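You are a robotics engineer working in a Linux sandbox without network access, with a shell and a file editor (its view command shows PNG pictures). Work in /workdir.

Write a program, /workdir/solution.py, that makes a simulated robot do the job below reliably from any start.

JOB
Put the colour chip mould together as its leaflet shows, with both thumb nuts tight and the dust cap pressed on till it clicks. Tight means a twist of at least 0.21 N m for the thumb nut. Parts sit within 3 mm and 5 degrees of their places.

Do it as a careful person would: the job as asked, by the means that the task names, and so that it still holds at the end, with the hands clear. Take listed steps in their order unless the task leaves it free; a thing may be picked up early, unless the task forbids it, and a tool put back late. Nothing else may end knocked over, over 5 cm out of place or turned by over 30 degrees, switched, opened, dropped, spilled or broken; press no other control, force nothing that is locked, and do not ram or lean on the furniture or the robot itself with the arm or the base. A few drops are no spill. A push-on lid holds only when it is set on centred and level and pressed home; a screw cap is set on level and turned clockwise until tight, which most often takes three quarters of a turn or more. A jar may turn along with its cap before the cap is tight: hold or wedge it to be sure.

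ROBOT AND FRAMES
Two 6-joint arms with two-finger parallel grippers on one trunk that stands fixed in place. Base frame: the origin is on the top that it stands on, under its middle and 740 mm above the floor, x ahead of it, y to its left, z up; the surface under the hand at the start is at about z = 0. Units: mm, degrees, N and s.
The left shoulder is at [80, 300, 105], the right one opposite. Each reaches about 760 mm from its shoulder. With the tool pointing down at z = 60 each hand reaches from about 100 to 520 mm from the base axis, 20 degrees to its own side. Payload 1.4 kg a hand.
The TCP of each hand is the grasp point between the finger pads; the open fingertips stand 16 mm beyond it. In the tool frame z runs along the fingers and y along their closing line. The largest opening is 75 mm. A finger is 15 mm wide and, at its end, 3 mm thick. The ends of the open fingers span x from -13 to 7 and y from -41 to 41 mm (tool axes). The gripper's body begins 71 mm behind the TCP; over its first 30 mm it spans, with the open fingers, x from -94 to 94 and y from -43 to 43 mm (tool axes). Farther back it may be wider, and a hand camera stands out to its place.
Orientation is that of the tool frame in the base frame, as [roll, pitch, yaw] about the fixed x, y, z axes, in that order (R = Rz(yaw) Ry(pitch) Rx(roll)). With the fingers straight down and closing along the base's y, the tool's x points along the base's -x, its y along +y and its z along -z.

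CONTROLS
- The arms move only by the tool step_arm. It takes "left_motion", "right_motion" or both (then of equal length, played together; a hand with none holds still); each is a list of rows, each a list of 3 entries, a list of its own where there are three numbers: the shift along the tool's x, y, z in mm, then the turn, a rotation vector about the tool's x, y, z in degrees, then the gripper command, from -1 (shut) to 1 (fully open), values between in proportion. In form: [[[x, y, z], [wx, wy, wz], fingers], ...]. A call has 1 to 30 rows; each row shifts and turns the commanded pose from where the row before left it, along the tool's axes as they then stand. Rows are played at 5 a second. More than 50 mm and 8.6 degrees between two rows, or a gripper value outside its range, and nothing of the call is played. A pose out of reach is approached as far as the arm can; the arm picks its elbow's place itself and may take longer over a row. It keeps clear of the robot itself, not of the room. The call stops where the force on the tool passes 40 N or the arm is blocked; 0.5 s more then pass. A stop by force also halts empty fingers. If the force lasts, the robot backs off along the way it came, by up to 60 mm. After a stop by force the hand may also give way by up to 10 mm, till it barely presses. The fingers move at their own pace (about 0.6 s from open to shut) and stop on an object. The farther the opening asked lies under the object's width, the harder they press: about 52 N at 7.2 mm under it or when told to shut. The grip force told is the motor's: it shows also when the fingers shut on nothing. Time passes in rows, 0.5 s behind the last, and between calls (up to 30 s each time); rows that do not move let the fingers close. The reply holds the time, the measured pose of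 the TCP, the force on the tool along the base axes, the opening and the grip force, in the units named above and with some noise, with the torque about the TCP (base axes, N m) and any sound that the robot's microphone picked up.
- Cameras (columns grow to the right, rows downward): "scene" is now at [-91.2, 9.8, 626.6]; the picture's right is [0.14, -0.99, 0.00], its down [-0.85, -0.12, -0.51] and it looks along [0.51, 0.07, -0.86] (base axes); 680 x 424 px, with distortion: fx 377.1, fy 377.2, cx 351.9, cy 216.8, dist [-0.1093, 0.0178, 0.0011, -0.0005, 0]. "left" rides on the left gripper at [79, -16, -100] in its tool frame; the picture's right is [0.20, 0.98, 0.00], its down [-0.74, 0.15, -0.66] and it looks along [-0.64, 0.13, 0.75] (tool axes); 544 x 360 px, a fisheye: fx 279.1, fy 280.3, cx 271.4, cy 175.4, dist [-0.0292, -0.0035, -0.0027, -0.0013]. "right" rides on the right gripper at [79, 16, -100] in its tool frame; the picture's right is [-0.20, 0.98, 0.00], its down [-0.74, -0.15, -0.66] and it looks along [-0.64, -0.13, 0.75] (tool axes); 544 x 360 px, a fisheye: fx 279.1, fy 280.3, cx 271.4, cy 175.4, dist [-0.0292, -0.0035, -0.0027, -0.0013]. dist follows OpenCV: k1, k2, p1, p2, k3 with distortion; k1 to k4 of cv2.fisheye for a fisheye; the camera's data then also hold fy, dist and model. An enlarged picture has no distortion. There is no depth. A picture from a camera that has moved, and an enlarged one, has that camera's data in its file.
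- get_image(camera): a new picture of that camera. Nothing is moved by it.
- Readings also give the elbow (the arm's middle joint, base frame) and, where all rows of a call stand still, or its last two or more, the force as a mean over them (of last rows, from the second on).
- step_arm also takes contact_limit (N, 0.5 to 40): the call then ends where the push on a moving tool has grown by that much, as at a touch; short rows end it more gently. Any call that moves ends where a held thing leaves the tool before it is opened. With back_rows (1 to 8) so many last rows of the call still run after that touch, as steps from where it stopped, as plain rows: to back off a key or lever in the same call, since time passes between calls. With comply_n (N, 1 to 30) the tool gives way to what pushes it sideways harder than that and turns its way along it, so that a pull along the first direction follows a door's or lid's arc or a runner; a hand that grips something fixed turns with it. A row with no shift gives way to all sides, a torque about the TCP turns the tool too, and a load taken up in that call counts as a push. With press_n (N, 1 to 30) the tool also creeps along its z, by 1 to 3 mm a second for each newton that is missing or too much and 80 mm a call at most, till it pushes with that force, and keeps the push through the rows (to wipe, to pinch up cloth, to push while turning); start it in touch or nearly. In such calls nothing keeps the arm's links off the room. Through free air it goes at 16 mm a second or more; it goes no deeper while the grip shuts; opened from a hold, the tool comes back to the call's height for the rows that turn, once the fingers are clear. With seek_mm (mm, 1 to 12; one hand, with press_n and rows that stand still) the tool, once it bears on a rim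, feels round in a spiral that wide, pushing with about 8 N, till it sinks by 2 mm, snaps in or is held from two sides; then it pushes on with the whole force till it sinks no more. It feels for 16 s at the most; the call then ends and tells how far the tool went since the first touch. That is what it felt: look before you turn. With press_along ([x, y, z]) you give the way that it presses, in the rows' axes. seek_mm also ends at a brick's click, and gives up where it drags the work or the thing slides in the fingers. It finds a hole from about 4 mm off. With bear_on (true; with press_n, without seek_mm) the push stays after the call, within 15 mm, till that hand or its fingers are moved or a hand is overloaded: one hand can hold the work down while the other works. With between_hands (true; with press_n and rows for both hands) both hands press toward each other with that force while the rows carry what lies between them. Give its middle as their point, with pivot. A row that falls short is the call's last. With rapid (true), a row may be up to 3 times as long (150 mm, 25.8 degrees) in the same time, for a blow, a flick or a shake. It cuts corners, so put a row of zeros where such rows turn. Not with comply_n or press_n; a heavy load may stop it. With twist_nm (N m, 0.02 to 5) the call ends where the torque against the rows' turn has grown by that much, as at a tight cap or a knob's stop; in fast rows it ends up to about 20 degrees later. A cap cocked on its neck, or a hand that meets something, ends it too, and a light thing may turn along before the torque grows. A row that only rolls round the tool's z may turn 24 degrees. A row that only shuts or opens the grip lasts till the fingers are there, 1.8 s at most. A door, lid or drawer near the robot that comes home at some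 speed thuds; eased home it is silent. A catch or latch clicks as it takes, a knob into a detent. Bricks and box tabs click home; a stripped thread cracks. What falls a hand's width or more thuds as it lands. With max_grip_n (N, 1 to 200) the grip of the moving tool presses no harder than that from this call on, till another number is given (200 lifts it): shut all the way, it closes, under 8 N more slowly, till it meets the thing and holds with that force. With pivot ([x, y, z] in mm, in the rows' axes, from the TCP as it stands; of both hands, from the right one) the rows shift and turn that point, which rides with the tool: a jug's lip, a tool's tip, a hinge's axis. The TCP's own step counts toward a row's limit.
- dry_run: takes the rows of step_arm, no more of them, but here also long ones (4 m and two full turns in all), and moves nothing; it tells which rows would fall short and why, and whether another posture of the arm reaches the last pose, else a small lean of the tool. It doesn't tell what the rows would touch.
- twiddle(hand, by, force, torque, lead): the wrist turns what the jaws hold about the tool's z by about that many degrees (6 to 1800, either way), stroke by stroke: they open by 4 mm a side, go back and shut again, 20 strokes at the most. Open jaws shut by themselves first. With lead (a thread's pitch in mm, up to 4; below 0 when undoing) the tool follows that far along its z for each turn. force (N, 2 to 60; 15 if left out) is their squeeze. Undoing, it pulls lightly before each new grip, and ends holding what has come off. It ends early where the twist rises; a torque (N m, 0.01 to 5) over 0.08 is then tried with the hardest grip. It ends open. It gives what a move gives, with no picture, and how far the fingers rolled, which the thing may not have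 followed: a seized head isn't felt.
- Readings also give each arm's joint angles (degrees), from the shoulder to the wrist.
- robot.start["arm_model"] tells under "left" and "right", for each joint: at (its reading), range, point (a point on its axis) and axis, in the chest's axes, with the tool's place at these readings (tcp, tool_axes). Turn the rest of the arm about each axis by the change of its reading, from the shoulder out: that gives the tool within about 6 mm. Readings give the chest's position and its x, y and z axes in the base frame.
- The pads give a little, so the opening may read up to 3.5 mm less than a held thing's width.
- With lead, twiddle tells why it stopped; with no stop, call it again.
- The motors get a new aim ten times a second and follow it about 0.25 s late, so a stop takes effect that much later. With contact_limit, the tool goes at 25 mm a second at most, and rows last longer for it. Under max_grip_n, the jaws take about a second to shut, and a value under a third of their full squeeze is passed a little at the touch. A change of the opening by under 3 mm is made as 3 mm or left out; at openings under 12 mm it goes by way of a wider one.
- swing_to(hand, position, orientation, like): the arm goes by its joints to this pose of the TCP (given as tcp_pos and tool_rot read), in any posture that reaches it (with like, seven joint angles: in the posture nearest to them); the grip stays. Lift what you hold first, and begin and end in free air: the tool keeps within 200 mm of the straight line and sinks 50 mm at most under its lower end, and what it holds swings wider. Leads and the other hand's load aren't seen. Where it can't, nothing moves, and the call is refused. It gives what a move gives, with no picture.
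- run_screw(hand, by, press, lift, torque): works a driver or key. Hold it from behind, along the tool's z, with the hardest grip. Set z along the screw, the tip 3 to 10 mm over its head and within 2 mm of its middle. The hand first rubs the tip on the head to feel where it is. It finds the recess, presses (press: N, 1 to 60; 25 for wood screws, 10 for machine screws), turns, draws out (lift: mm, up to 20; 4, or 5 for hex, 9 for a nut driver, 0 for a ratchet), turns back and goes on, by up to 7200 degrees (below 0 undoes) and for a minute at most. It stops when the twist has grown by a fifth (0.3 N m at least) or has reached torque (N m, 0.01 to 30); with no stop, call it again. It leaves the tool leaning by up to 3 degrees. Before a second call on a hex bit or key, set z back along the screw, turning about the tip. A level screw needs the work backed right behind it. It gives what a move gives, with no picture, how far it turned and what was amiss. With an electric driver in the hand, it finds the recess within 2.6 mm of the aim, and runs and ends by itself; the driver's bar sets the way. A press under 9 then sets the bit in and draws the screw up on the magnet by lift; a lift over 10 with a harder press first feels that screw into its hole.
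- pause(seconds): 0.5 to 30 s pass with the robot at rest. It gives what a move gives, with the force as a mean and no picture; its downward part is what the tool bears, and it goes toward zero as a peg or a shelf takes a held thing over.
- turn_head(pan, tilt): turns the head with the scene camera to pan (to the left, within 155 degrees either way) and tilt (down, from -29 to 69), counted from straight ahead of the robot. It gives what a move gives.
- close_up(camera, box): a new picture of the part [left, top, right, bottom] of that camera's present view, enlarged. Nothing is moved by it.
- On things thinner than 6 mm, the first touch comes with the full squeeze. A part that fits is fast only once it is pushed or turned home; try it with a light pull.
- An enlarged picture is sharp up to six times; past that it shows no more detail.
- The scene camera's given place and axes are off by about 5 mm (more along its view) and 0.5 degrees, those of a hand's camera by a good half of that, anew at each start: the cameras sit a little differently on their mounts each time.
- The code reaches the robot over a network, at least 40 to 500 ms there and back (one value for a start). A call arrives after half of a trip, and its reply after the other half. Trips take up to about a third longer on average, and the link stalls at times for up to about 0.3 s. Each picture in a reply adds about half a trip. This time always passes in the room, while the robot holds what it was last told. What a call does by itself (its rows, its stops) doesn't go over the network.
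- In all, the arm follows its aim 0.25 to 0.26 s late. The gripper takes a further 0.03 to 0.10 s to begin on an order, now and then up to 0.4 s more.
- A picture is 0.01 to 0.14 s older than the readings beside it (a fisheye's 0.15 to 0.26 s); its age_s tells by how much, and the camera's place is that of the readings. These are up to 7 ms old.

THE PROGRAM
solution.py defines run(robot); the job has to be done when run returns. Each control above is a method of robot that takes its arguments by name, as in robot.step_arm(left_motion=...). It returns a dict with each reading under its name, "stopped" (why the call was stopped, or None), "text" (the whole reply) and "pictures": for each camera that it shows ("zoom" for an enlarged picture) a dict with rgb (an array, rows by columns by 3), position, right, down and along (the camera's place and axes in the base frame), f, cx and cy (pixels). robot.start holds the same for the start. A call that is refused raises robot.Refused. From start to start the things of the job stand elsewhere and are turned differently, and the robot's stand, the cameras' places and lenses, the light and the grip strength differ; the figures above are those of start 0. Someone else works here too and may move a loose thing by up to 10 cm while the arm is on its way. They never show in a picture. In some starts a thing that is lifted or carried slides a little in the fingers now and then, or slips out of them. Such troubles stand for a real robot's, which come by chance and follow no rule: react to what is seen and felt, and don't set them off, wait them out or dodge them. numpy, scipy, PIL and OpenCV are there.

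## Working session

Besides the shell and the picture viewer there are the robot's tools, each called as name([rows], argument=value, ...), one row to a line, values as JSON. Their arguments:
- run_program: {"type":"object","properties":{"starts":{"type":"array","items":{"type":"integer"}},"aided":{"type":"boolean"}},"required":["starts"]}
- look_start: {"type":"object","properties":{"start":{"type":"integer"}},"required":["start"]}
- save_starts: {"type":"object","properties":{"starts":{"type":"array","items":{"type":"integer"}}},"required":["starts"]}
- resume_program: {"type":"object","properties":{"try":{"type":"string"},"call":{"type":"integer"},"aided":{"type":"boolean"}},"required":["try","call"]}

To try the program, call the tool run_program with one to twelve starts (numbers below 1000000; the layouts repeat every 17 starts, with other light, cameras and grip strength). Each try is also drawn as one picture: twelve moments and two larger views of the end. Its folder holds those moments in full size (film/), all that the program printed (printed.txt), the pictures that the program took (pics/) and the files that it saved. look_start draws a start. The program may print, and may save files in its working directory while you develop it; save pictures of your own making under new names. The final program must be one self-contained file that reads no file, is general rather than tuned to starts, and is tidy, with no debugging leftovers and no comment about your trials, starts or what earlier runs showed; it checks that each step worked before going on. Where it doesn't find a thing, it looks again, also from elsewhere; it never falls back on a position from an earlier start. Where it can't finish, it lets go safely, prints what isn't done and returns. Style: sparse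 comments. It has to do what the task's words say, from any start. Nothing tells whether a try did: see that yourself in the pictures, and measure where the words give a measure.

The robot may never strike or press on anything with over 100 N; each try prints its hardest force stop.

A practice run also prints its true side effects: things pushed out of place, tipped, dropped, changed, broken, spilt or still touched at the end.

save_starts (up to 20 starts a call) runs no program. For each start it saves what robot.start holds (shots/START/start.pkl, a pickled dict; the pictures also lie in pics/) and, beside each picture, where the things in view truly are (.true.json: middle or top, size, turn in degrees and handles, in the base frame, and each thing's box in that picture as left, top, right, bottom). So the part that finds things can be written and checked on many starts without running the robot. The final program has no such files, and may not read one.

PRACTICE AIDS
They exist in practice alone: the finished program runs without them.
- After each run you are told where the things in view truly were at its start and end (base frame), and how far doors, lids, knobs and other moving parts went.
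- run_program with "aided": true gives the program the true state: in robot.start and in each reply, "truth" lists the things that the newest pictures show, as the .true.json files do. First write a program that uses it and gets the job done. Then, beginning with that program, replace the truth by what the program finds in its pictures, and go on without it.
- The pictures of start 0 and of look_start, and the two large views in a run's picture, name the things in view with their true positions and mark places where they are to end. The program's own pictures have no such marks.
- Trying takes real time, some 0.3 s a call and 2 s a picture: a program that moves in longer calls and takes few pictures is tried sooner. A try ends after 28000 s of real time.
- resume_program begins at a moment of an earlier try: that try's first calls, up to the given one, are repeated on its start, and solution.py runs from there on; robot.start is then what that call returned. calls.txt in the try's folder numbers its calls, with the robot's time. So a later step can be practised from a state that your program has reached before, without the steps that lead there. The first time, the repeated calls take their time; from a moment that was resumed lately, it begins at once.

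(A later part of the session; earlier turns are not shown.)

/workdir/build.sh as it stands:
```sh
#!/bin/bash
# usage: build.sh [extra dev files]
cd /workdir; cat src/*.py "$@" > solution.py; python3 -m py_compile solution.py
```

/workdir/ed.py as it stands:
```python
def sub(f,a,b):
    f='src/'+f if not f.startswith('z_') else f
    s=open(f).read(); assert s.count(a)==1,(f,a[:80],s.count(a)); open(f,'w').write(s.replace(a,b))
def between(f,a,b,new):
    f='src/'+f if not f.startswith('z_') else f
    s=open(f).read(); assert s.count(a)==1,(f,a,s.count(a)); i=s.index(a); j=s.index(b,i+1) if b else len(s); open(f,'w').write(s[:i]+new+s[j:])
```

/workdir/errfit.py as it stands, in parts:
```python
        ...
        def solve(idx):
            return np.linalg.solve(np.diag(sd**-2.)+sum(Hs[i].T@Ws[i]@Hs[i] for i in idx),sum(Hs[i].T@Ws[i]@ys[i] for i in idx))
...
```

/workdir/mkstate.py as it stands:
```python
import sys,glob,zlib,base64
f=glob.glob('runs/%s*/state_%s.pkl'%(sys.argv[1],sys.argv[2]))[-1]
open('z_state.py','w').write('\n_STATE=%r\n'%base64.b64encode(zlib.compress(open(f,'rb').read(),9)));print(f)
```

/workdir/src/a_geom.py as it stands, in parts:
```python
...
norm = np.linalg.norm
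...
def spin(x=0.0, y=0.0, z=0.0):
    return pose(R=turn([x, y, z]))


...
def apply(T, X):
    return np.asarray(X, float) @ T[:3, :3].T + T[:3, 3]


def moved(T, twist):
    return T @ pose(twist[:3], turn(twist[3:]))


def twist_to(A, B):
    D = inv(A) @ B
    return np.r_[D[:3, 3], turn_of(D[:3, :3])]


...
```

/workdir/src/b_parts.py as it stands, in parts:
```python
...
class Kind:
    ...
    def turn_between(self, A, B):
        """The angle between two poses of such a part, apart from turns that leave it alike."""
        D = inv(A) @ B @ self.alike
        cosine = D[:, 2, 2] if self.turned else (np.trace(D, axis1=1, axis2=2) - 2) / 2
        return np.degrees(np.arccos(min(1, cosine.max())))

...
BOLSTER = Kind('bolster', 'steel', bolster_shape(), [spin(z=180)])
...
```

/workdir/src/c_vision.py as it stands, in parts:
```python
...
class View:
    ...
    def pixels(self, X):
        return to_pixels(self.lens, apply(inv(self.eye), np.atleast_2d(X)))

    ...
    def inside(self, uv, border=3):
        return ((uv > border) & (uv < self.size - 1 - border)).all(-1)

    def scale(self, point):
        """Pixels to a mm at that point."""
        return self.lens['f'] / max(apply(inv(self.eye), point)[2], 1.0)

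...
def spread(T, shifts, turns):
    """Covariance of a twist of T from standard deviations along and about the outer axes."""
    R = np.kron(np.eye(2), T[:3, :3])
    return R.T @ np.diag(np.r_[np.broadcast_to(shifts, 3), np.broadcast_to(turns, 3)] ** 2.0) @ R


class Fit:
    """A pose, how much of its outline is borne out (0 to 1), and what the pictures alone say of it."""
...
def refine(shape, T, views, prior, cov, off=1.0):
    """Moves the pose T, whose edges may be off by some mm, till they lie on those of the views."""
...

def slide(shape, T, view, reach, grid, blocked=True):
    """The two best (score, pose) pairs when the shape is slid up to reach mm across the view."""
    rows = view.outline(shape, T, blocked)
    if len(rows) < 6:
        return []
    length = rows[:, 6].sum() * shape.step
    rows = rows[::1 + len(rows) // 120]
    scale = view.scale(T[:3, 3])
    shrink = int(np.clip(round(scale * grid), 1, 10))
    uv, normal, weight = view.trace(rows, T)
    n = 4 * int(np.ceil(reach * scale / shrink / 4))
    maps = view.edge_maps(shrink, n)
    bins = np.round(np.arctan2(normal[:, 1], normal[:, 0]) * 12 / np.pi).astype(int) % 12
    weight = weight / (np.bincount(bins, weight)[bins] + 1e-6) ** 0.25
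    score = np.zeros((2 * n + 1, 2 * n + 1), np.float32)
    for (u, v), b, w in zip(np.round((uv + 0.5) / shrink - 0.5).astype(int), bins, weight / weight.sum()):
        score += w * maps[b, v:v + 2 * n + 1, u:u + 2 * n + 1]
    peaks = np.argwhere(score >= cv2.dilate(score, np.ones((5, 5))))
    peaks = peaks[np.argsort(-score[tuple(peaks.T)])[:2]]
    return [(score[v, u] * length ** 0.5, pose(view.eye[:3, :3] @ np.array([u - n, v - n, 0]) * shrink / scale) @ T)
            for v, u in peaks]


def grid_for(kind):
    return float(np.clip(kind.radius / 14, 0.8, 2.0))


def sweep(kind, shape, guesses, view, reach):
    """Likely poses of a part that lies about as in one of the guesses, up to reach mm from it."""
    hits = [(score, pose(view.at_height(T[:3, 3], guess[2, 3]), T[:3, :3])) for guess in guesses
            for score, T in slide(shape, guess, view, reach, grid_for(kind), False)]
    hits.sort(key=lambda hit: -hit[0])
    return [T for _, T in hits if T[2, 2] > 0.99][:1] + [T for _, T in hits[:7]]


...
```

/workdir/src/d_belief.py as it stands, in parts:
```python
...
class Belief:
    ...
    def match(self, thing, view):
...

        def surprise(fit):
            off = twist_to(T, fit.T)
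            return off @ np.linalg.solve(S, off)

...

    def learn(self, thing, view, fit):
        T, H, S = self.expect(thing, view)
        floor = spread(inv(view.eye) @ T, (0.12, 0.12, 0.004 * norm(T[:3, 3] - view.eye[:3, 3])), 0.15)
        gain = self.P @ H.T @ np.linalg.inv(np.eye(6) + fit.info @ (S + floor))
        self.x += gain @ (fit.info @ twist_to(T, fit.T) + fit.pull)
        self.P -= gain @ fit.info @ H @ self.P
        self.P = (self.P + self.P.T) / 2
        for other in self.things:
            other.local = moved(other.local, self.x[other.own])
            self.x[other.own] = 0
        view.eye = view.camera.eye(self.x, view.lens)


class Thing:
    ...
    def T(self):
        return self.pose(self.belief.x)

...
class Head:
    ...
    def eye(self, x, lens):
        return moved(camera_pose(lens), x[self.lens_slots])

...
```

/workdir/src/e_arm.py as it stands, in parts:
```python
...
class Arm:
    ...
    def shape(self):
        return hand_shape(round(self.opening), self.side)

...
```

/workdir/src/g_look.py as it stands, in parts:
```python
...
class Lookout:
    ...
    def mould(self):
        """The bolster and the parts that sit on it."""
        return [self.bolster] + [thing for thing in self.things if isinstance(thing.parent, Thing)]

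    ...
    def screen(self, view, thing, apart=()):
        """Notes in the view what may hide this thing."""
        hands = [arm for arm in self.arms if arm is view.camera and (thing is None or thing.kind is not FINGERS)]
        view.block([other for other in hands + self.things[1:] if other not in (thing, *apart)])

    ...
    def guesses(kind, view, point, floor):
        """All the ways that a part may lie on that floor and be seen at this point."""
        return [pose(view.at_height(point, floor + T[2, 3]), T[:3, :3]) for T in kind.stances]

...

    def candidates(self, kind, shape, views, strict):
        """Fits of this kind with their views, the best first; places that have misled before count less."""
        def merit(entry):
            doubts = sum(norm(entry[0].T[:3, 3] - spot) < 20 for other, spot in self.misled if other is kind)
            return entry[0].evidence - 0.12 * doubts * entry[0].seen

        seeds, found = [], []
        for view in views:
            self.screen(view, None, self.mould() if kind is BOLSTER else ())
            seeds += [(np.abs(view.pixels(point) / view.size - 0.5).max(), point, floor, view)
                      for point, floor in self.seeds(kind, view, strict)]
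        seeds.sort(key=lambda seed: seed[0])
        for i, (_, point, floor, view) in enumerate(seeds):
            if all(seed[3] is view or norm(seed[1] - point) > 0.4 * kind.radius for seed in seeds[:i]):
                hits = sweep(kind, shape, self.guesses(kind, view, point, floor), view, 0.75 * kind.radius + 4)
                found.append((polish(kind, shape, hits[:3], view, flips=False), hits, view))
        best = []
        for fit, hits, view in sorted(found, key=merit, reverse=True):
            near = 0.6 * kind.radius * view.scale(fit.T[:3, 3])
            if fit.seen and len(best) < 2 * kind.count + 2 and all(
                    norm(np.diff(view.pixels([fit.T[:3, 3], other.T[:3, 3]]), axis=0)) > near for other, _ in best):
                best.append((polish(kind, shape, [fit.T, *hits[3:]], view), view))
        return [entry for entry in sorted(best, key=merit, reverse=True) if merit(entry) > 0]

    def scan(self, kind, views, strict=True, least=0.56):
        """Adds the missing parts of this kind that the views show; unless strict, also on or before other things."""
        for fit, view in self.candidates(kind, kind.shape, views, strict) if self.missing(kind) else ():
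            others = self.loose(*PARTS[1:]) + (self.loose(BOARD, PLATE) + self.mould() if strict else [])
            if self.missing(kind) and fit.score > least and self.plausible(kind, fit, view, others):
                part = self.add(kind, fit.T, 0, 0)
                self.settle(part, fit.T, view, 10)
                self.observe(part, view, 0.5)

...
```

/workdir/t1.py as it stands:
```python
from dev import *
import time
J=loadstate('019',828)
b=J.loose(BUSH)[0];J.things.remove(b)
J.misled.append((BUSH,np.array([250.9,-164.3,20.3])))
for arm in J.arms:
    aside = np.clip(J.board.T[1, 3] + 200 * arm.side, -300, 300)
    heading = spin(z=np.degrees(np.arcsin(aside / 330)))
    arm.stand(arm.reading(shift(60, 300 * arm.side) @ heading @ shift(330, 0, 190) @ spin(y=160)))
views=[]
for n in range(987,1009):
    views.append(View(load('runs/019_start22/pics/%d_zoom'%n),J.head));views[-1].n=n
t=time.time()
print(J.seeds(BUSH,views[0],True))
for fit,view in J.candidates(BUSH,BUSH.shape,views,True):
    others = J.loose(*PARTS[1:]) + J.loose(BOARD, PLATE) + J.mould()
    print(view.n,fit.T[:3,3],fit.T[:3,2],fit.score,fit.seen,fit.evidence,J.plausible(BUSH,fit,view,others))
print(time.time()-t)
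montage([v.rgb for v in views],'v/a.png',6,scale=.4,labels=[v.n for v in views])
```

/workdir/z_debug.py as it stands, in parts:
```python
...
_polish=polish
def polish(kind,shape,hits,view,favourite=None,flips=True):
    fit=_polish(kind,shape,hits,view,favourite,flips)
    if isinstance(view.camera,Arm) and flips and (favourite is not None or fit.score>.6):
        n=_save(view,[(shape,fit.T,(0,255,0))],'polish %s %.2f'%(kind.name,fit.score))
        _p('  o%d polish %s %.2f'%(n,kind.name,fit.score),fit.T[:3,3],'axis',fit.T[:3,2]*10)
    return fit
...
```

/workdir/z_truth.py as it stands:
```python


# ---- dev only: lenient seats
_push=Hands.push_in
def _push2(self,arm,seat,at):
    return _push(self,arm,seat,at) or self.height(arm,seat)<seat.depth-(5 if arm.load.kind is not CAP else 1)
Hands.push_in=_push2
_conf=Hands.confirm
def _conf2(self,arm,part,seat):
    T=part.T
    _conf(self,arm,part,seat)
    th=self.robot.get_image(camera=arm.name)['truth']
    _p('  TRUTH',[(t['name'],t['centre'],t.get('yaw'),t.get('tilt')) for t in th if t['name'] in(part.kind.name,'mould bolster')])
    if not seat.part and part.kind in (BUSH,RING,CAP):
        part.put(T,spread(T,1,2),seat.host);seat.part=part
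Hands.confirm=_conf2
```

```bash
cd /workdir && cat > e1.py <<'E'
from ed import *
sub('c_vision.py','''def slide(shape, T, view''','''def shaken(fit, fitted, merit, enough):
    """Starts a middling fit anew from near by, since it may have caught the wrong one of two close rims."""
    for nudge in np.random.default_rng(0).normal(0, np.repeat([0.7, 4], 3), (20, 6)):
        if 0.38 < fit.score < enough:
            fit = max(fit, fitted(moved(fit.T, nudge), 0.5), key=merit)
    return fit


def slide(shape, T, view''')
between('c_vision.py','def polish(',None,'''def polish(kind, shape, hits, view, favourite=None, fully=True):
    """The best fit that the hits lead to; in doubt an upright one, or one that lies like the favourite."""
    def fitted(T, off):
        cov = spread(T, 4, 10)
        cov[5, 5] *= 0.01 if kind.turned else 1
        return refine(shape, T, [view], T, cov, off)

    def merit(fit):
        alike = favourite is not None and kind.turn_between(fit.T, favourite) < 25
        return fit.evidence + 0.1 * kind.radius * ((fit.T[2, 2] > 0.8) + 2 * alike)

    best = max((fitted(T, 1.2 * grid_for(kind)) for T in hits), key=merit, default=Fit(np.eye(4)))
    if fully and len(kind.faces) > 1:
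        best = shaken(best, fitted, merit, 0.78)
        best = max([best, *(fitted(best.T @ spin(*flip), 0.5) for flip in 180 * np.eye(3))], key=merit)
    return best
''')
between('d_belief.py','        def surprise(fit):','    def learn(','''        def fitted(guess, off):
            fit = refine(shape, guess, [view], T, S, off)
            off = twist_to(T, fit.T)
            fit.surprise = off @ np.linalg.solve(S, off)
            return fit

        def merit(fit):
            return fit.score - 0.003 * fit.surprise

        fit = max((fitted(G, np.clip(wobble, 0.7, 2.5)) for G in (T, *(hit[1] for hit in hits))), key=merit)
        return shaken(fit, fitted, merit, 0.7) if len(kind.faces) > 1 else fit

''')
between('g_look.py','    def candidates(','    def scan(','''    def candidates(self, kind, shape, views, strict):
        """Fits of this kind with their views, the best first; places that have misled before count less."""
        def merit(entry):
            doubts = sum(norm(entry[0].T[:3, 3] - spot) < 20 for other, spot in self.misled if other is kind)
            return entry[0].evidence - 0.12 * min(doubts, 2) * entry[0].seen

        def whole(fit, view):
            return fit.seen and view.inside(view.pixels(apply(fit.T, shape.points))).mean() > 0.6

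        seeds, found = [], []
        for view in views:
            self.screen(view, None, self.mould() if kind is BOLSTER else ())
            seeds += [(np.abs(view.pixels(point) / view.size - 0.5).max(), point, floor, view)
                      for point, floor in self.seeds(kind, view, strict)]
        seeds.sort(key=lambda seed: seed[0])
        for i, (_, point, floor, view) in enumerate(seeds):
            if all(seed[3] is view or norm(seed[1] - point) > 0.4 * kind.radius for seed in seeds[:i]):
                hits = sweep(kind, shape, self.guesses(kind, view, point, floor), view, 0.75 * kind.radius + 4)
                found.append((polish(kind, shape, hits[:3], view, fully=False), hits, view))
        best = []
        for fit, hits, view in sorted(found, key=lambda entry: -entry[0].seen * (entry[0].score - 0.3)):
            near = 0.6 * kind.radius * view.scale(fit.T[:3, 3])
            if whole(fit, view) and len(best) < 2 * kind.count + 2 and all(
                    norm(np.diff(view.pixels([fit.T[:3, 3], other.T[:3, 3]]), axis=0)) > near for other, _ in best):
                best.append((polish(kind, shape, [fit.T, *hits[3:]], view), view))
        return [entry for entry in sorted(best, key=merit, reverse=True) if merit(entry) > 0 and whole(*entry)]

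''')
sub('z_debug.py','favourite=None,flips=True):','favourite=None,fully=True):\n    flips=fully')
E
python3 e1.py && python3 t1.py && cat tscan.py | head -60
```

```text
[(array([ 238.46, -158.69,   15.  ]), np.float64(8.0)), (array([ 163.19, -129.02,   10.  ]), 0.0), (array([164.23, -57.52,  10.  ]), 0.0)]
987 [ 245.02 -162.87   19.96] [-0.87  0.49  0.01] 0.8452822387214697 184.2720031342591 63.625849775886664 True
1007 [418.89 386.58  17.64] [0.95 0.3  0.01] 0.6706451207306046 77.20445700441199 13.174563886458653 False
992 [21.17 22.69 14.4 ] [-0.   -1.   -0.04] 0.5141015818916963 174.3320134160366 2.4583571635305383 True
11.861825227737427
from dev import *
import time
_c=Lookout.candidates;VERB=os.environ.get('V','')
def _cand(s,k,*a):
    r=_c(s,k,*a)
    if VERB and VERB in k.name+' all': print('  ',k.name,['%s %.2f/%.0f'%(f.T[:3,3].round().astype(int),f.score,f.evidence) for f,v in r[:k.count+3]])
    return r
Lookout.candidates=_cand
def offline(n):
    D=survey_log(n); R=FakeRobot(0); R.start=D['start']; J=Job(R)
    pics=[e['pic'] for e in D['log'] if e['tag'] in('scene','tile')]
    th=truth_of(n); by=[t for t in th if t['name']=='top plate'][0]['centre'][1]+20
    for arm in J.arms:
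        h=np.degrees(np.arcsin(np.clip(by+200*arm.side,-300,300)/330))
        arm.stand(shift(60,300*arm.side)@spin(z=h)@shift(330,0,190)@spin(y=160))
    t0=time.time()
    first=View(D['start']['pictures']['scene'],J.head); J.locate_board(first); b0=J.board.T[:2,3]
    scene=View(pics[0],J.head)
    J.locate_board(scene); ok=J.observe(J.board,scene,0.45)
    L=J.add(LEAFLET,J.board.T@shift(182,0,2),(8,25,0),(0,0,3)); ok2=J.observe(L,scene,0.45)
    J.locate_cloths(scene)
    views=[View(p,J.head) for p in pics[1:]]
    J.locate_bolster(views)
    for k in PARTS: J.scan(k,views)
    out='%d t%.0f board0 %s board %s %s leaf %s %s |'%(n,time.time()-t0,np.round(b0-(315,by)),np.round(J.board.T[:2,3]-(315,by)),ok,np.round(L.T[:2,3]-(497,by)),ok2)
    worst=0
    tb=[t for t in th if 'bolster' in t['name']][0]; off=J.bolster.T[:3,3]-(np.array(tb['centre'])-(0,0,12)); J.off=off
    for t in th:
        k=KINDS.get(t['name'],BOLSTER if 'bolster' in t['name'] else None)
        if not k: continue
        c=np.array(t['centre'])-(0,0,12*(k is BOLSTER))+off
        P=min((p for p in J.things if p.kind is k),key=lambda p:norm(p.T[:3,3]-c),default=None)
        if P is None or norm(P.T[:3,3]-c)>18: out+=' MISS %s %s'%(k.name,c.round()); continue
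        tilt=angle(P.T[:3,2],UP); tt=t['tilt']
        if len(k.alike)==48: tilt=min(tilt,180-tilt); tt=min(tt,180-tt)
        worst=max(worst,norm(P.T[:3,3]-c))
        if abs(tilt-tt)>10: out+=' tilt %s %d/%d'%(k.name,tilt,tt)
        elif k is INSERT and abs((np.degrees(np.arctan2(P.T[1,0],P.T[0,0]))-t['yaw']+180)%360-180)>10: out+=' yaw insert'
    print(out,'n',len(J.things),'worst %.0f'%worst,flush=True)
    ims=[]
    for v in [scene]+views[::-1]:
        v.eye=J.head.eye(J.belief.x,v.lens); v.block([])
        im=draw(v,[(p.shape,p.T,(0,255,0) if p.kind in PARTS else (255,0,255)) for p in J.things[1:] if p.kind is not CLOTH])
        m=v.cover([s.points for p in J.things if p.kind is CLOTH for s in p.shape.solids]+[b for a in J.arms for b in a.bodies()]+[s.points for s in STAND.shape.solids[2:]])
        im[m]=im[m]*.6+(0,90,0); ims.append(im)
    montage(ims[1:],'v/s%d.png'%n,3,scale=.85); montage(ims[:1],'v/w%d.png'%n,1)
    return J,views
if __name__=='__main__':
    for n in sys.argv[1:]: offline(int(n))
```

```bash
cd /workdir && python3 mkstate.py 018 828 && ./build.sh z_truth.py z_debug.py z_exp.py z_state.py
```

```text
runs/018_start22/state_828.pkl
```

resume_program(try="018_start22", call=828, aided=true)

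```text
start 22: the program ran to its end; ended at 1790 s after 128 calls; force stops 0; side effects: none; picture: runs/020_start22/film.png
truly, at the start (base frame, mm): mould bolster middle [245.0, 15.0, 42.0], turned -90.0 degrees; cavity insert middle [325.0, 260.0, 21.0], turned 32.0 degrees; guide pin middle [438.0, 51.0, 29.0], turned -82.0 degrees; core pin middle [457.0, 313.0, 23.0], turned 85.0 degrees; cavity insert middle [331.0, 187.0, 21.0], turned -41.0 degrees; guide pin middle [450.0, 135.0, 29.0], turned -58.0 degrees; core pin middle [471.0, 221.0, 15.0], turned 32.0 degrees; runner block middle [89.0, 58.0, 13.0], turned -96.0 degrees; top plate middle [390.0, -5.0, 23.0], turned -90.0 degrees; sprue bush middle [299.0, -175.0, 25.0], turned -95.0 degrees; locating ring middle [394.0, -260.0, 14.0], turned -96.0 degrees; dust cap middle [311.0, -269.0, 16.0], turned -100.0 degrees; thumb nut middle [156.0, -70.0, 10.0], turned -94.0 degrees; thumb nut middle [213.0, -179.0, 17.0], turned -178.0 degrees; orange t-shirt middle [353.0, 464.0, 32.0], its own corners (two of the hem, then the upper outer ends) [[393.0, 417.0, 2.0], [353.0, 481.0, 1.0], [372.0, 575.0, 7.0], [422.0, 495.0, 13.0]], the middle of its top edge [374.0, 584.0, 4.0], 19% lying open; folded orange t-shirt middle [281.0, -428.0, 31.0], turned -89.0 degrees
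truly, at the end (base frame, mm): mould bolster middle [245.0, 15.0, 42.0], turned -90.0 degrees; guide pin middle [228.0, -43.0, 39.0], turned -105.0 degrees; core pin middle [234.0, 51.0, 42.0], turned 79.0 degrees; cavity insert middle [245.0, 42.0, 31.0], turned 90.0 degrees; guide pin middle [261.0, 73.0, 39.0], turned -119.0 degrees; core pin middle [256.0, -23.0, 42.0], turned -57.0 degrees; top plate middle [244.0, 15.0, 51.0], turned -90.0 degrees; locating ring middle [243.0, 14.0, 63.0], turned -46.0 degrees; dust cap middle [244.0, 14.0, 78.0], turned -44.0 degrees; thumb nut middle [244.0, -65.0, 67.0], turned -96.0 degrees; thumb nut middle [245.0, 95.0, 67.0], turned -127.0 degrees; blue kit board middle [315.0, 15.0, 12.0], turned -90.0 degrees; folded orange t-shirt middle [281.0, -428.0, 31.0], turned -89.0 degrees; folded orange t-shirt middle [279.0, -436.0, 10.0], turned -91.0 degrees; mould leaflet middle [590.0, 15.0, 133.0], turned -90.0 degrees
```

```bash
cd /workdir; grep -v "  go \|  grip" runs/020_start22/log.txt | cut -c1-330
```

```text
    0 STATE before sprue bush 828
    0 plan sprue bush right cost 18.4 from [ 299.9 -177.8   40.3] z [ 1.2  0.7 -9.9] to [246.2  12.2  76.8] z [ 0.6  1.1 -9.9] seat 0 [36, 36]
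    1 plan sprue bush right cost 18.4 from [ 299.9 -177.8   40.3] z [ 1.2  0.7 -9.9] to [246.2  12.2  76.8] z [ 0.6  1.1 -9.9] seat 0 [36, 36]
   17   o1 polish sprue bush 0.90 [ 300.1 -173.8   24.8] axis [ 0.  -0.1 10. ]
   17   o2 sprue bush score 0.90 seen 201 sur 1 d [ 0.1  0.  -0.1] [ 0.4  0.2 -0. ] at [ 300.  -173.8   24.9]
   17 plan sprue bush right cost 17.4 from [ 298.2 -175.1   40.3] z [ 1.1  0.7 -9.9] to [246.2  12.2  76.8] z [ 0.6  1.1 -9.9] seat 0 [36, 36]
   22   o3 sprue bush score 0.94 seen 200 sur 0 d [ 0.3 -0.1  0.1] [ 0.1 -0.1 -0. ] at [ 300.3 -174.2   25.1]
   34   o4 sprue bush score 0.89 seen 139 sur 1 d [0.7 0.1 0.3] [-0.1 -0.3  0. ] at [ 298.8 -175.1   64.2]
   34   held [-1.3 -0.1 14.7] axis [ -7.2   0.2 -56.8]
   46   o5 sprue bush score 0.87 seen 140 sur 2 d [ 0.6  0.6 -1.1] [-0.   0.1  0. ] at [246.7  13.1 100.2]
   46   held [-1.7 -0.2 15.5] axis [ -7.3   0.1 -56.8]
   46   o6 top plate score 0.91 seen 520 sur 2 d [ 0.5 -0.   0.1] [ 0.1  0.2 -0. ] at [247.6  14.   51.3]
   46   o7 bolster score 0.97 seen 250 sur 2 d [-0.2  0.   0.3] [ 0. -0. -0.] at [247.5  14.4  30.8]
   51   o8 sprue bush score 0.83 seen 139 sur 0 d [0.1 0.  0.1] [-0.2  0.1  0. ] at [246.5  13.   80.6]
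   51   held [-1.5 -0.2 15.2] axis [ -7.5   0.1 -56.8]
   51   o9 top plate score 0.82 seen 378 sur 1 d [0.3 0.3 0.5] [ 0.  -0.1 -0.1] at [247.6  14.3  51.8]
   51   o10 bolster score 0.99 seen 146 sur 0 d [-0.   0.   0.1] [ 0. -0.  0.] at [247.7  14.5  30.6]
   57   height 16.1 off [-0.1  0.3] F [-0.2, 0.6, -0.6]
   60   height 9.5 off [ 0.3 -0.8] F [-0.1, 0.4, -0.1]
   64   height -0.3 off [ 0.9 -0.9] F [-0.9, 0.3, 2.1]
   80   o11 top plate score 0.84 seen 492 sur 2 d [ 0.6 -0.3 -0.3] [-0.   0.1 -0. ] at [248.   13.7  51. ]
   80   o12 bolster score 0.98 seen 226 sur 1 d [0.  0.  0.1] [ 0.  -0.1 -0. ] at [248.1  14.3  30.6]
   81   o13 sprue bush score 0.80 seen 157 sur 0 d [ 0.4  0.5 -0.9] [ 0.1 -0.4 -0. ] at [248.2  14.2  60.5]
   82   TRUTH [('mould bolster', [245.0, 15.0, 42.0], -90.0, 0), ('sprue bush', [245.0, 15.0, 61.0], -64.0, 0)]
   82 INSTALLED sprue bush [   0.2    0.1    0.    -0.    -0.1 -120. ] clock 1631.2 call 861
   82 STATE after sprue bush 861
   82 STATE before locating ring 861
   82 plan locating ring right cost 20.3 from [ 393.3 -262.1   27.3] z [ 1.3  0.2 -9.9] to [246.4  11.5  77.5] z [ 0.6  1.1 -9.9] seat 0 [56, 56]
   83 plan locating ring right cost 20.3 from [ 393.3 -262.1   27.3] z [ 1.3  0.2 -9.9] to [246.4  11.5  77.5] z [ 0.6  1.1 -9.9] seat 0 [56, 56]
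   90   o14 polish locating ring 0.70 [ 394.6 -260.3   13.5] axis [ 0.1 -0.1 10. ]
   91   o15 locating ring score 0.70 seen 342 sur 1 d [ 0.1 -0.  -0.1] [0.2 0.3 0. ] at [ 394.7 -260.3   13.4]
   91 plan locating ring right cost 19.5 from [ 392.3 -261.    27.3] z [ 1.3  0.3 -9.9] to [246.4  11.5  77.5] z [ 0.6  1.1 -9.9] seat 0 [56, 56]
  100   o16 locating ring score 0.83 seen 331 sur 3 d [-0.   1.6  0.3] [ 0.2 -0.1 -0. ] at [ 395.  -258.8   13.8]
  117   o17 locating ring score 0.74 seen 334 sur 1 d [ 0.5 -0.1 -0.4] [ 0.3 -0.4 -0. ] at [ 394.5 -258.9   51.2]
  117   held [-0.4 -0.1 14.6] axis [ -7.3  -0.2 -56.8]
  125   o18 locating ring score 0.81 seen 334 sur 1 d [ 0.5  0.4 -0.8] [ 0.1 -0.   0. ] at [250.4  14.1 106.1]
  125   held [-0.7 -0.2 15.1] axis [ -7.2  -0.2 -56.8]
  125   o19 top plate score 0.91 seen 434 sur 2 d [-1.1  0.7  0.1] [0.1 0.1 0.2] at [246.7  14.5  51.2]
  126   o20 bolster score 0.97 seen 239 sur 1 d [-0.3 -0.1  0.3] [ 0. -0. -0.] at [247.5  14.4  30.7]
  126   o21 sprue bush score 0.89 seen 76 sur 2 d [ 0.5  0.6 -1.7] [ 0.  -0.1  0. ] at [248.   14.8  59.7]
  134   o22 locating ring score 0.70 seen 335 sur 0 d [ 0.  -0.   0.2] [-0.2  0.2  0. ] at [247.7  13.4  88.5]
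  134   held [-0.5 -0.2 14.6] axis [ -7.4  -0.2 -56.8]
  134   o23 top plate score 0.82 seen 324 sur 1 d [0.2 0.2 0.2] [-0.1 -0.  -0.1] at [247.7  14.2  51.3]
  135   o24 bolster score 0.99 seen 115 sur 0 d [ 0.1  0.  -0. ] [ 0.  -0.   0.1] at [247.9  14.7  30.3]
  135   o25 sprue bush score 0.00 seen 0 sur 0 d [ 0.5  0.7 -1.2] [-0.  0.  0.] at [248.   14.8  60.1]
  143   height 21.9 off [-0.6 -1.4] F [1.0, -0.1, 0.4]
  146   height 17.3 off [-0.4  1.1] F [0.1, 0.7, -0.3]
  150   height 12.8 off [0.  0.6] F [1.5, 2.2, 0.4]
  153   height 4.7 off [-0.5  0.8] F [0.8, 1.2, 0.5]
  157   height 0.4 off [-0.5  0.8] F [0.4, 0.1, 1.7]
  167   o26 top plate score 0.90 seen 493 sur 2 d [ 0.8 -0.3 -0.1] [0.  0.1 0.1] at [248.4  13.9  51. ]
  167   o27 bolster score 0.97 seen 234 sur 1 d [-0.1 -0.   0.1] [ 0.  -0.  -0.1] at [248.3  14.4  30.5]
  167   o28 sprue bush score 0.78 seen 144 sur 10 d [-0.5  0.  -0.2] [-0.1 -0.1  0. ] at [247.4  13.9  61. ]
  167   o29 locating ring score 0.84 seen 311 sur 1 d [-0.6  0.1 -0.3] [ 0.1 -0.1 -0. ] at [246.9  13.9  63.3]
  169   TRUTH [('mould bolster', [245.0, 15.0, 42.0], -90.0, 0), ('locating ring', [243.0, 15.0, 63.0], -46.0, 0)]
  169 INSTALLED locating ring [-0.3 -0.  -0.1  0.1 -0.  45. ] clock 1691.3 call 899
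  169 STATE after locating ring 899
  169 STATE before dust cap 899
  169 plan dust cap right cost 20.6 from [ 310.5 -270.9   28.8] z [ 1.3  0.3 -9.9] to [246.3  11.5  94.1] z [ 0.6  1.1 -9.9] seat 0 [42, 42]
  170 plan dust cap right cost 20.6 from [ 310.5 -270.9   28.8] z [ 1.3  0.3 -9.9] to [246.3  11.5  94.1] z [ 0.6  1.1 -9.9] seat 0 [42, 42]
  176   o30 polish dust cap 0.83 [ 312.2 -268.9   15.8] axis [-0. -0. 10.]
  176   o31 dust cap score 0.83 seen 183 sur 0 d [ 0.1  0.  -0.1] [ 0.1 -0.2 -0. ] at [ 312.2 -268.9   15.9]
  176 plan dust cap right cost 19.7 from [ 309.2 -269.1   28.7] z [ 1.3  0.1 -9.9] to [246.3  11.5  94.1] z [ 0.6  1.1 -9.9] seat 0 [42, 42]
  181   o32 dust cap score 0.92 seen 178 sur 1 d [ 0.2 -0.3 -0.1] [0.  0.2 0. ] at [ 312.1 -269.2   15.8]
  194   o33 dust cap score 0.93 seen 169 sur 0 d [ 0.3 -0.1  0. ] [0.1 0.2 0. ] at [ 311.  -270.5   56.2]
  194   held [-1.3 -0.1 10.4] axis [ -7.6  -0.1 -56.8]
  202   o34 dust cap score 0.90 seen 169 sur 1 d [ 0.4  0.4 -0.8] [-0.  0.  0.] at [249.  13. 109.]
  202   held [-1.5 -0.1 10.9] axis [ -7.6  -0.1 -56.8]
  203   o35 top plate score 0.92 seen 432 sur 1 d [-0.7  0.6 -0.2] [0.1 0.1 0.2] at [247.1  14.5  51. ]
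  203   o36 bolster score 0.98 seen 243 sur 1 d [-0.2 -0.   0.2] [ 0. -0. -0.] at [247.7  14.5  30.6]
  203   o37 sprue bush score 0.88 seen 99 sur 6 d [-0.4 -0.1  0.1] [-0.1 -0.1  0. ] at [246.7  13.9  61.3]
  209   o38 dust cap score 0.87 seen 169 sur 0 d [-0.1 -0.1  0.3] [-0.1  0.1  0. ] at [246.8  12.8  91.1]
  209   held [-1.3 -0.1 10.5] axis [ -7.7  -0.1 -56.8]
  209   o39 top plate score 0.93 seen 261 sur 4 d [ 0.1  0.7 -0.1] [0.2 0.1 0.1] at [247.6  14.7  51.1]
  210   o40 bolster score 0.99 seen 78 sur 1 d [-0. -0.  0.] [ 0.  -0.  -0.1] at [247.7  14.6  30.5]
  210   o41 sprue bush score 0.00 seen 0 sur 0 d [ 0.2  0.3 -0.5] [ 0. -0. -0.] at [247.2  14.4  60.9]
  217   height 7.1 off [ 0.4 -0.5] F [0.1, -0.6, 0.3]
  221   height 0.3 off [-0.1  0.3] F [-0.1, -0.1, 0.2]
  230   o42 top plate score 0.91 seen 490 sur 6 d [ 1.1 -0.7 -0.4] [-0.   0.1 -0.2] at [248.5  13.5  50.8]
  231   o43 bolster score 0.97 seen 230 sur 1 d [0.  0.  0.1] [ 0.  -0.1 -0.1] at [248.5  14.2  30.5]
  231   o44 sprue bush score 0.00 seen 0 sur 0 d [ 0.2  0.3 -0.6] [ 0. -0. -0.] at [247.8  13.9  60.7]
  231   o45 dust cap score 0.84 seen 227 sur 1 d [-0.2 -0.  -1.7] [-0.  -0.3  0. ] at [247.6  13.6  79.6]
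  233   TRUTH [('mould bolster', [245.0, 15.0, 42.0], -90.0, 0), ('dust cap', [244.0, 14.0, 80.0], -44.0, 0)]
  233 INSTALLED dust cap [ -0.4  -0.1   0.    0.   -0.  -74.9] clock 1738.4 call 929
  233 STATE after dust cap 929
  261 PRESS 4 [ 0.2 -0.4 -0.1] [-0.4 -0.4  0.2] [1.0, -0.5, 3.9] ['clock: 1769.7'] ['stopped', 'text', 'clock', 'truth', 'pictures']
  263   TRUTH [('ster', [245.0, 15.0, 42.0], 0), ('bush', [244.0, 15.0, 61.0], 0), ('ring', [243.0, 15.0, 63.0], 0), (' cap', [244.0, 14.0, 80.0], 0)]
  270 PRESS 8 [-0.4 -0.3 -0.7] [-0.9 -0.7  0.2] [0.4, 0.5, 9.5] ['clock: 1772.7'] ['stopped', 'text', 'clock', 'truth', 'pictures']
  272   TRUTH [('ster', [245.0, 15.0, 42.0], 0), ('bush', [244.0, 15.0, 61.0], 0), ('ring', [243.0, 15.0, 63.0], 0), (' cap', [244.0, 14.0, 79.0], 0)]
  280 PRESS 14 [-0.6 -0.1 -1.2] [-1.9 -1.4  0.2] [0.9, 1.2, 12.3] ['clock: 1775.6'] ['stopped', 'text', 'clock', 'truth', 'pictures']
  282   TRUTH [('ster', [245.0, 15.0, 42.0], 0), ('bush', [244.0, 15.0, 61.0], 0), ('ring', [243.0, 15.0, 63.0], 0), (' cap', [244.0, 14.0, 79.0], 0)]
  289   SOUND heard: snap
  289 PRESS 20 [-0.5  0.2 -2.8] [-2.4 -1.6  0.3] [2.3, 1.1, 18.9] ['clock: 1778.5', 'heard: snap'] ['stopped', 'text', 'clock', 'heard', 'truth', 'pictures']
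  291   TRUTH [('ster', [245.0, 15.0, 42.0], 0), ('bush', [244.0, 14.0, 61.0], 0), ('ring', [243.0, 14.0, 63.0], 0), (' cap', [244.0, 14.0, 78.0], 0)]
  298 PRESS 26 [-0.8  0.4 -3.7] [-3.4 -1.8  0.3] [1.8, 3.8, 24.1] ['clock: 1781.5'] ['stopped', 'text', 'clock', 'truth', 'pictures']
  299   TRUTH [('ster', [245.0, 15.0, 42.0], 0), ('bush', [244.0, 14.0, 61.0], 0), ('ring', [243.0, 14.0, 63.0], 0), (' cap', [244.0, 14.0, 78.0], 0)]
  309 PRESS 30 [-1.7  1.1 -6.9] [-3.5 -1.7  0.3] [1.9, 4.9, 27.0] ['clock: 1784.4'] ['stopped', 'text', 'clock', 'truth', 'pictures']
  311   TRUTH [('ster', [245.0, 15.0, 42.0], 0), ('bush', [244.0, 14.0, 61.0], 0), ('ring', [243.0, 14.0, 63.0], 0), (' cap', [244.0, 14.0, 78.0], 0)]
  316 rest [-1.7  1.  -6.9] [2.2, 4.8, 27.3]
  320 up30 [-0.4 -0.3 -2.9] [0.4, 3.7, 12.2]
  323 up60 [-0.9 -0.1  3.4] [-1.3, 1.1, -0.8]
  325   TRUTH [('ster', [245.0, 15.0, 42.0], 0), ('bush', [244.0, 14.0, 61.0], 0), ('ring', [243.0, 14.0, 63.0], 0), (' cap', [244.0, 14.0, 78.0], 0)]
  325 shrink [('top plate', 0.1), ('cavity insert', 0.0), ('cavity insert', 0.0), ('locating ring', 0.1), ('dust cap', 0.2), ('runner block', 0.0), ('thumb nut', -0.5), ('sprue bush', 0.3), ('guide pin', 0.0), ('guide pin', 0.0), ('core pin', 0.0), ('core pin', 0.0), ('thumb nut', -0.4)]
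```

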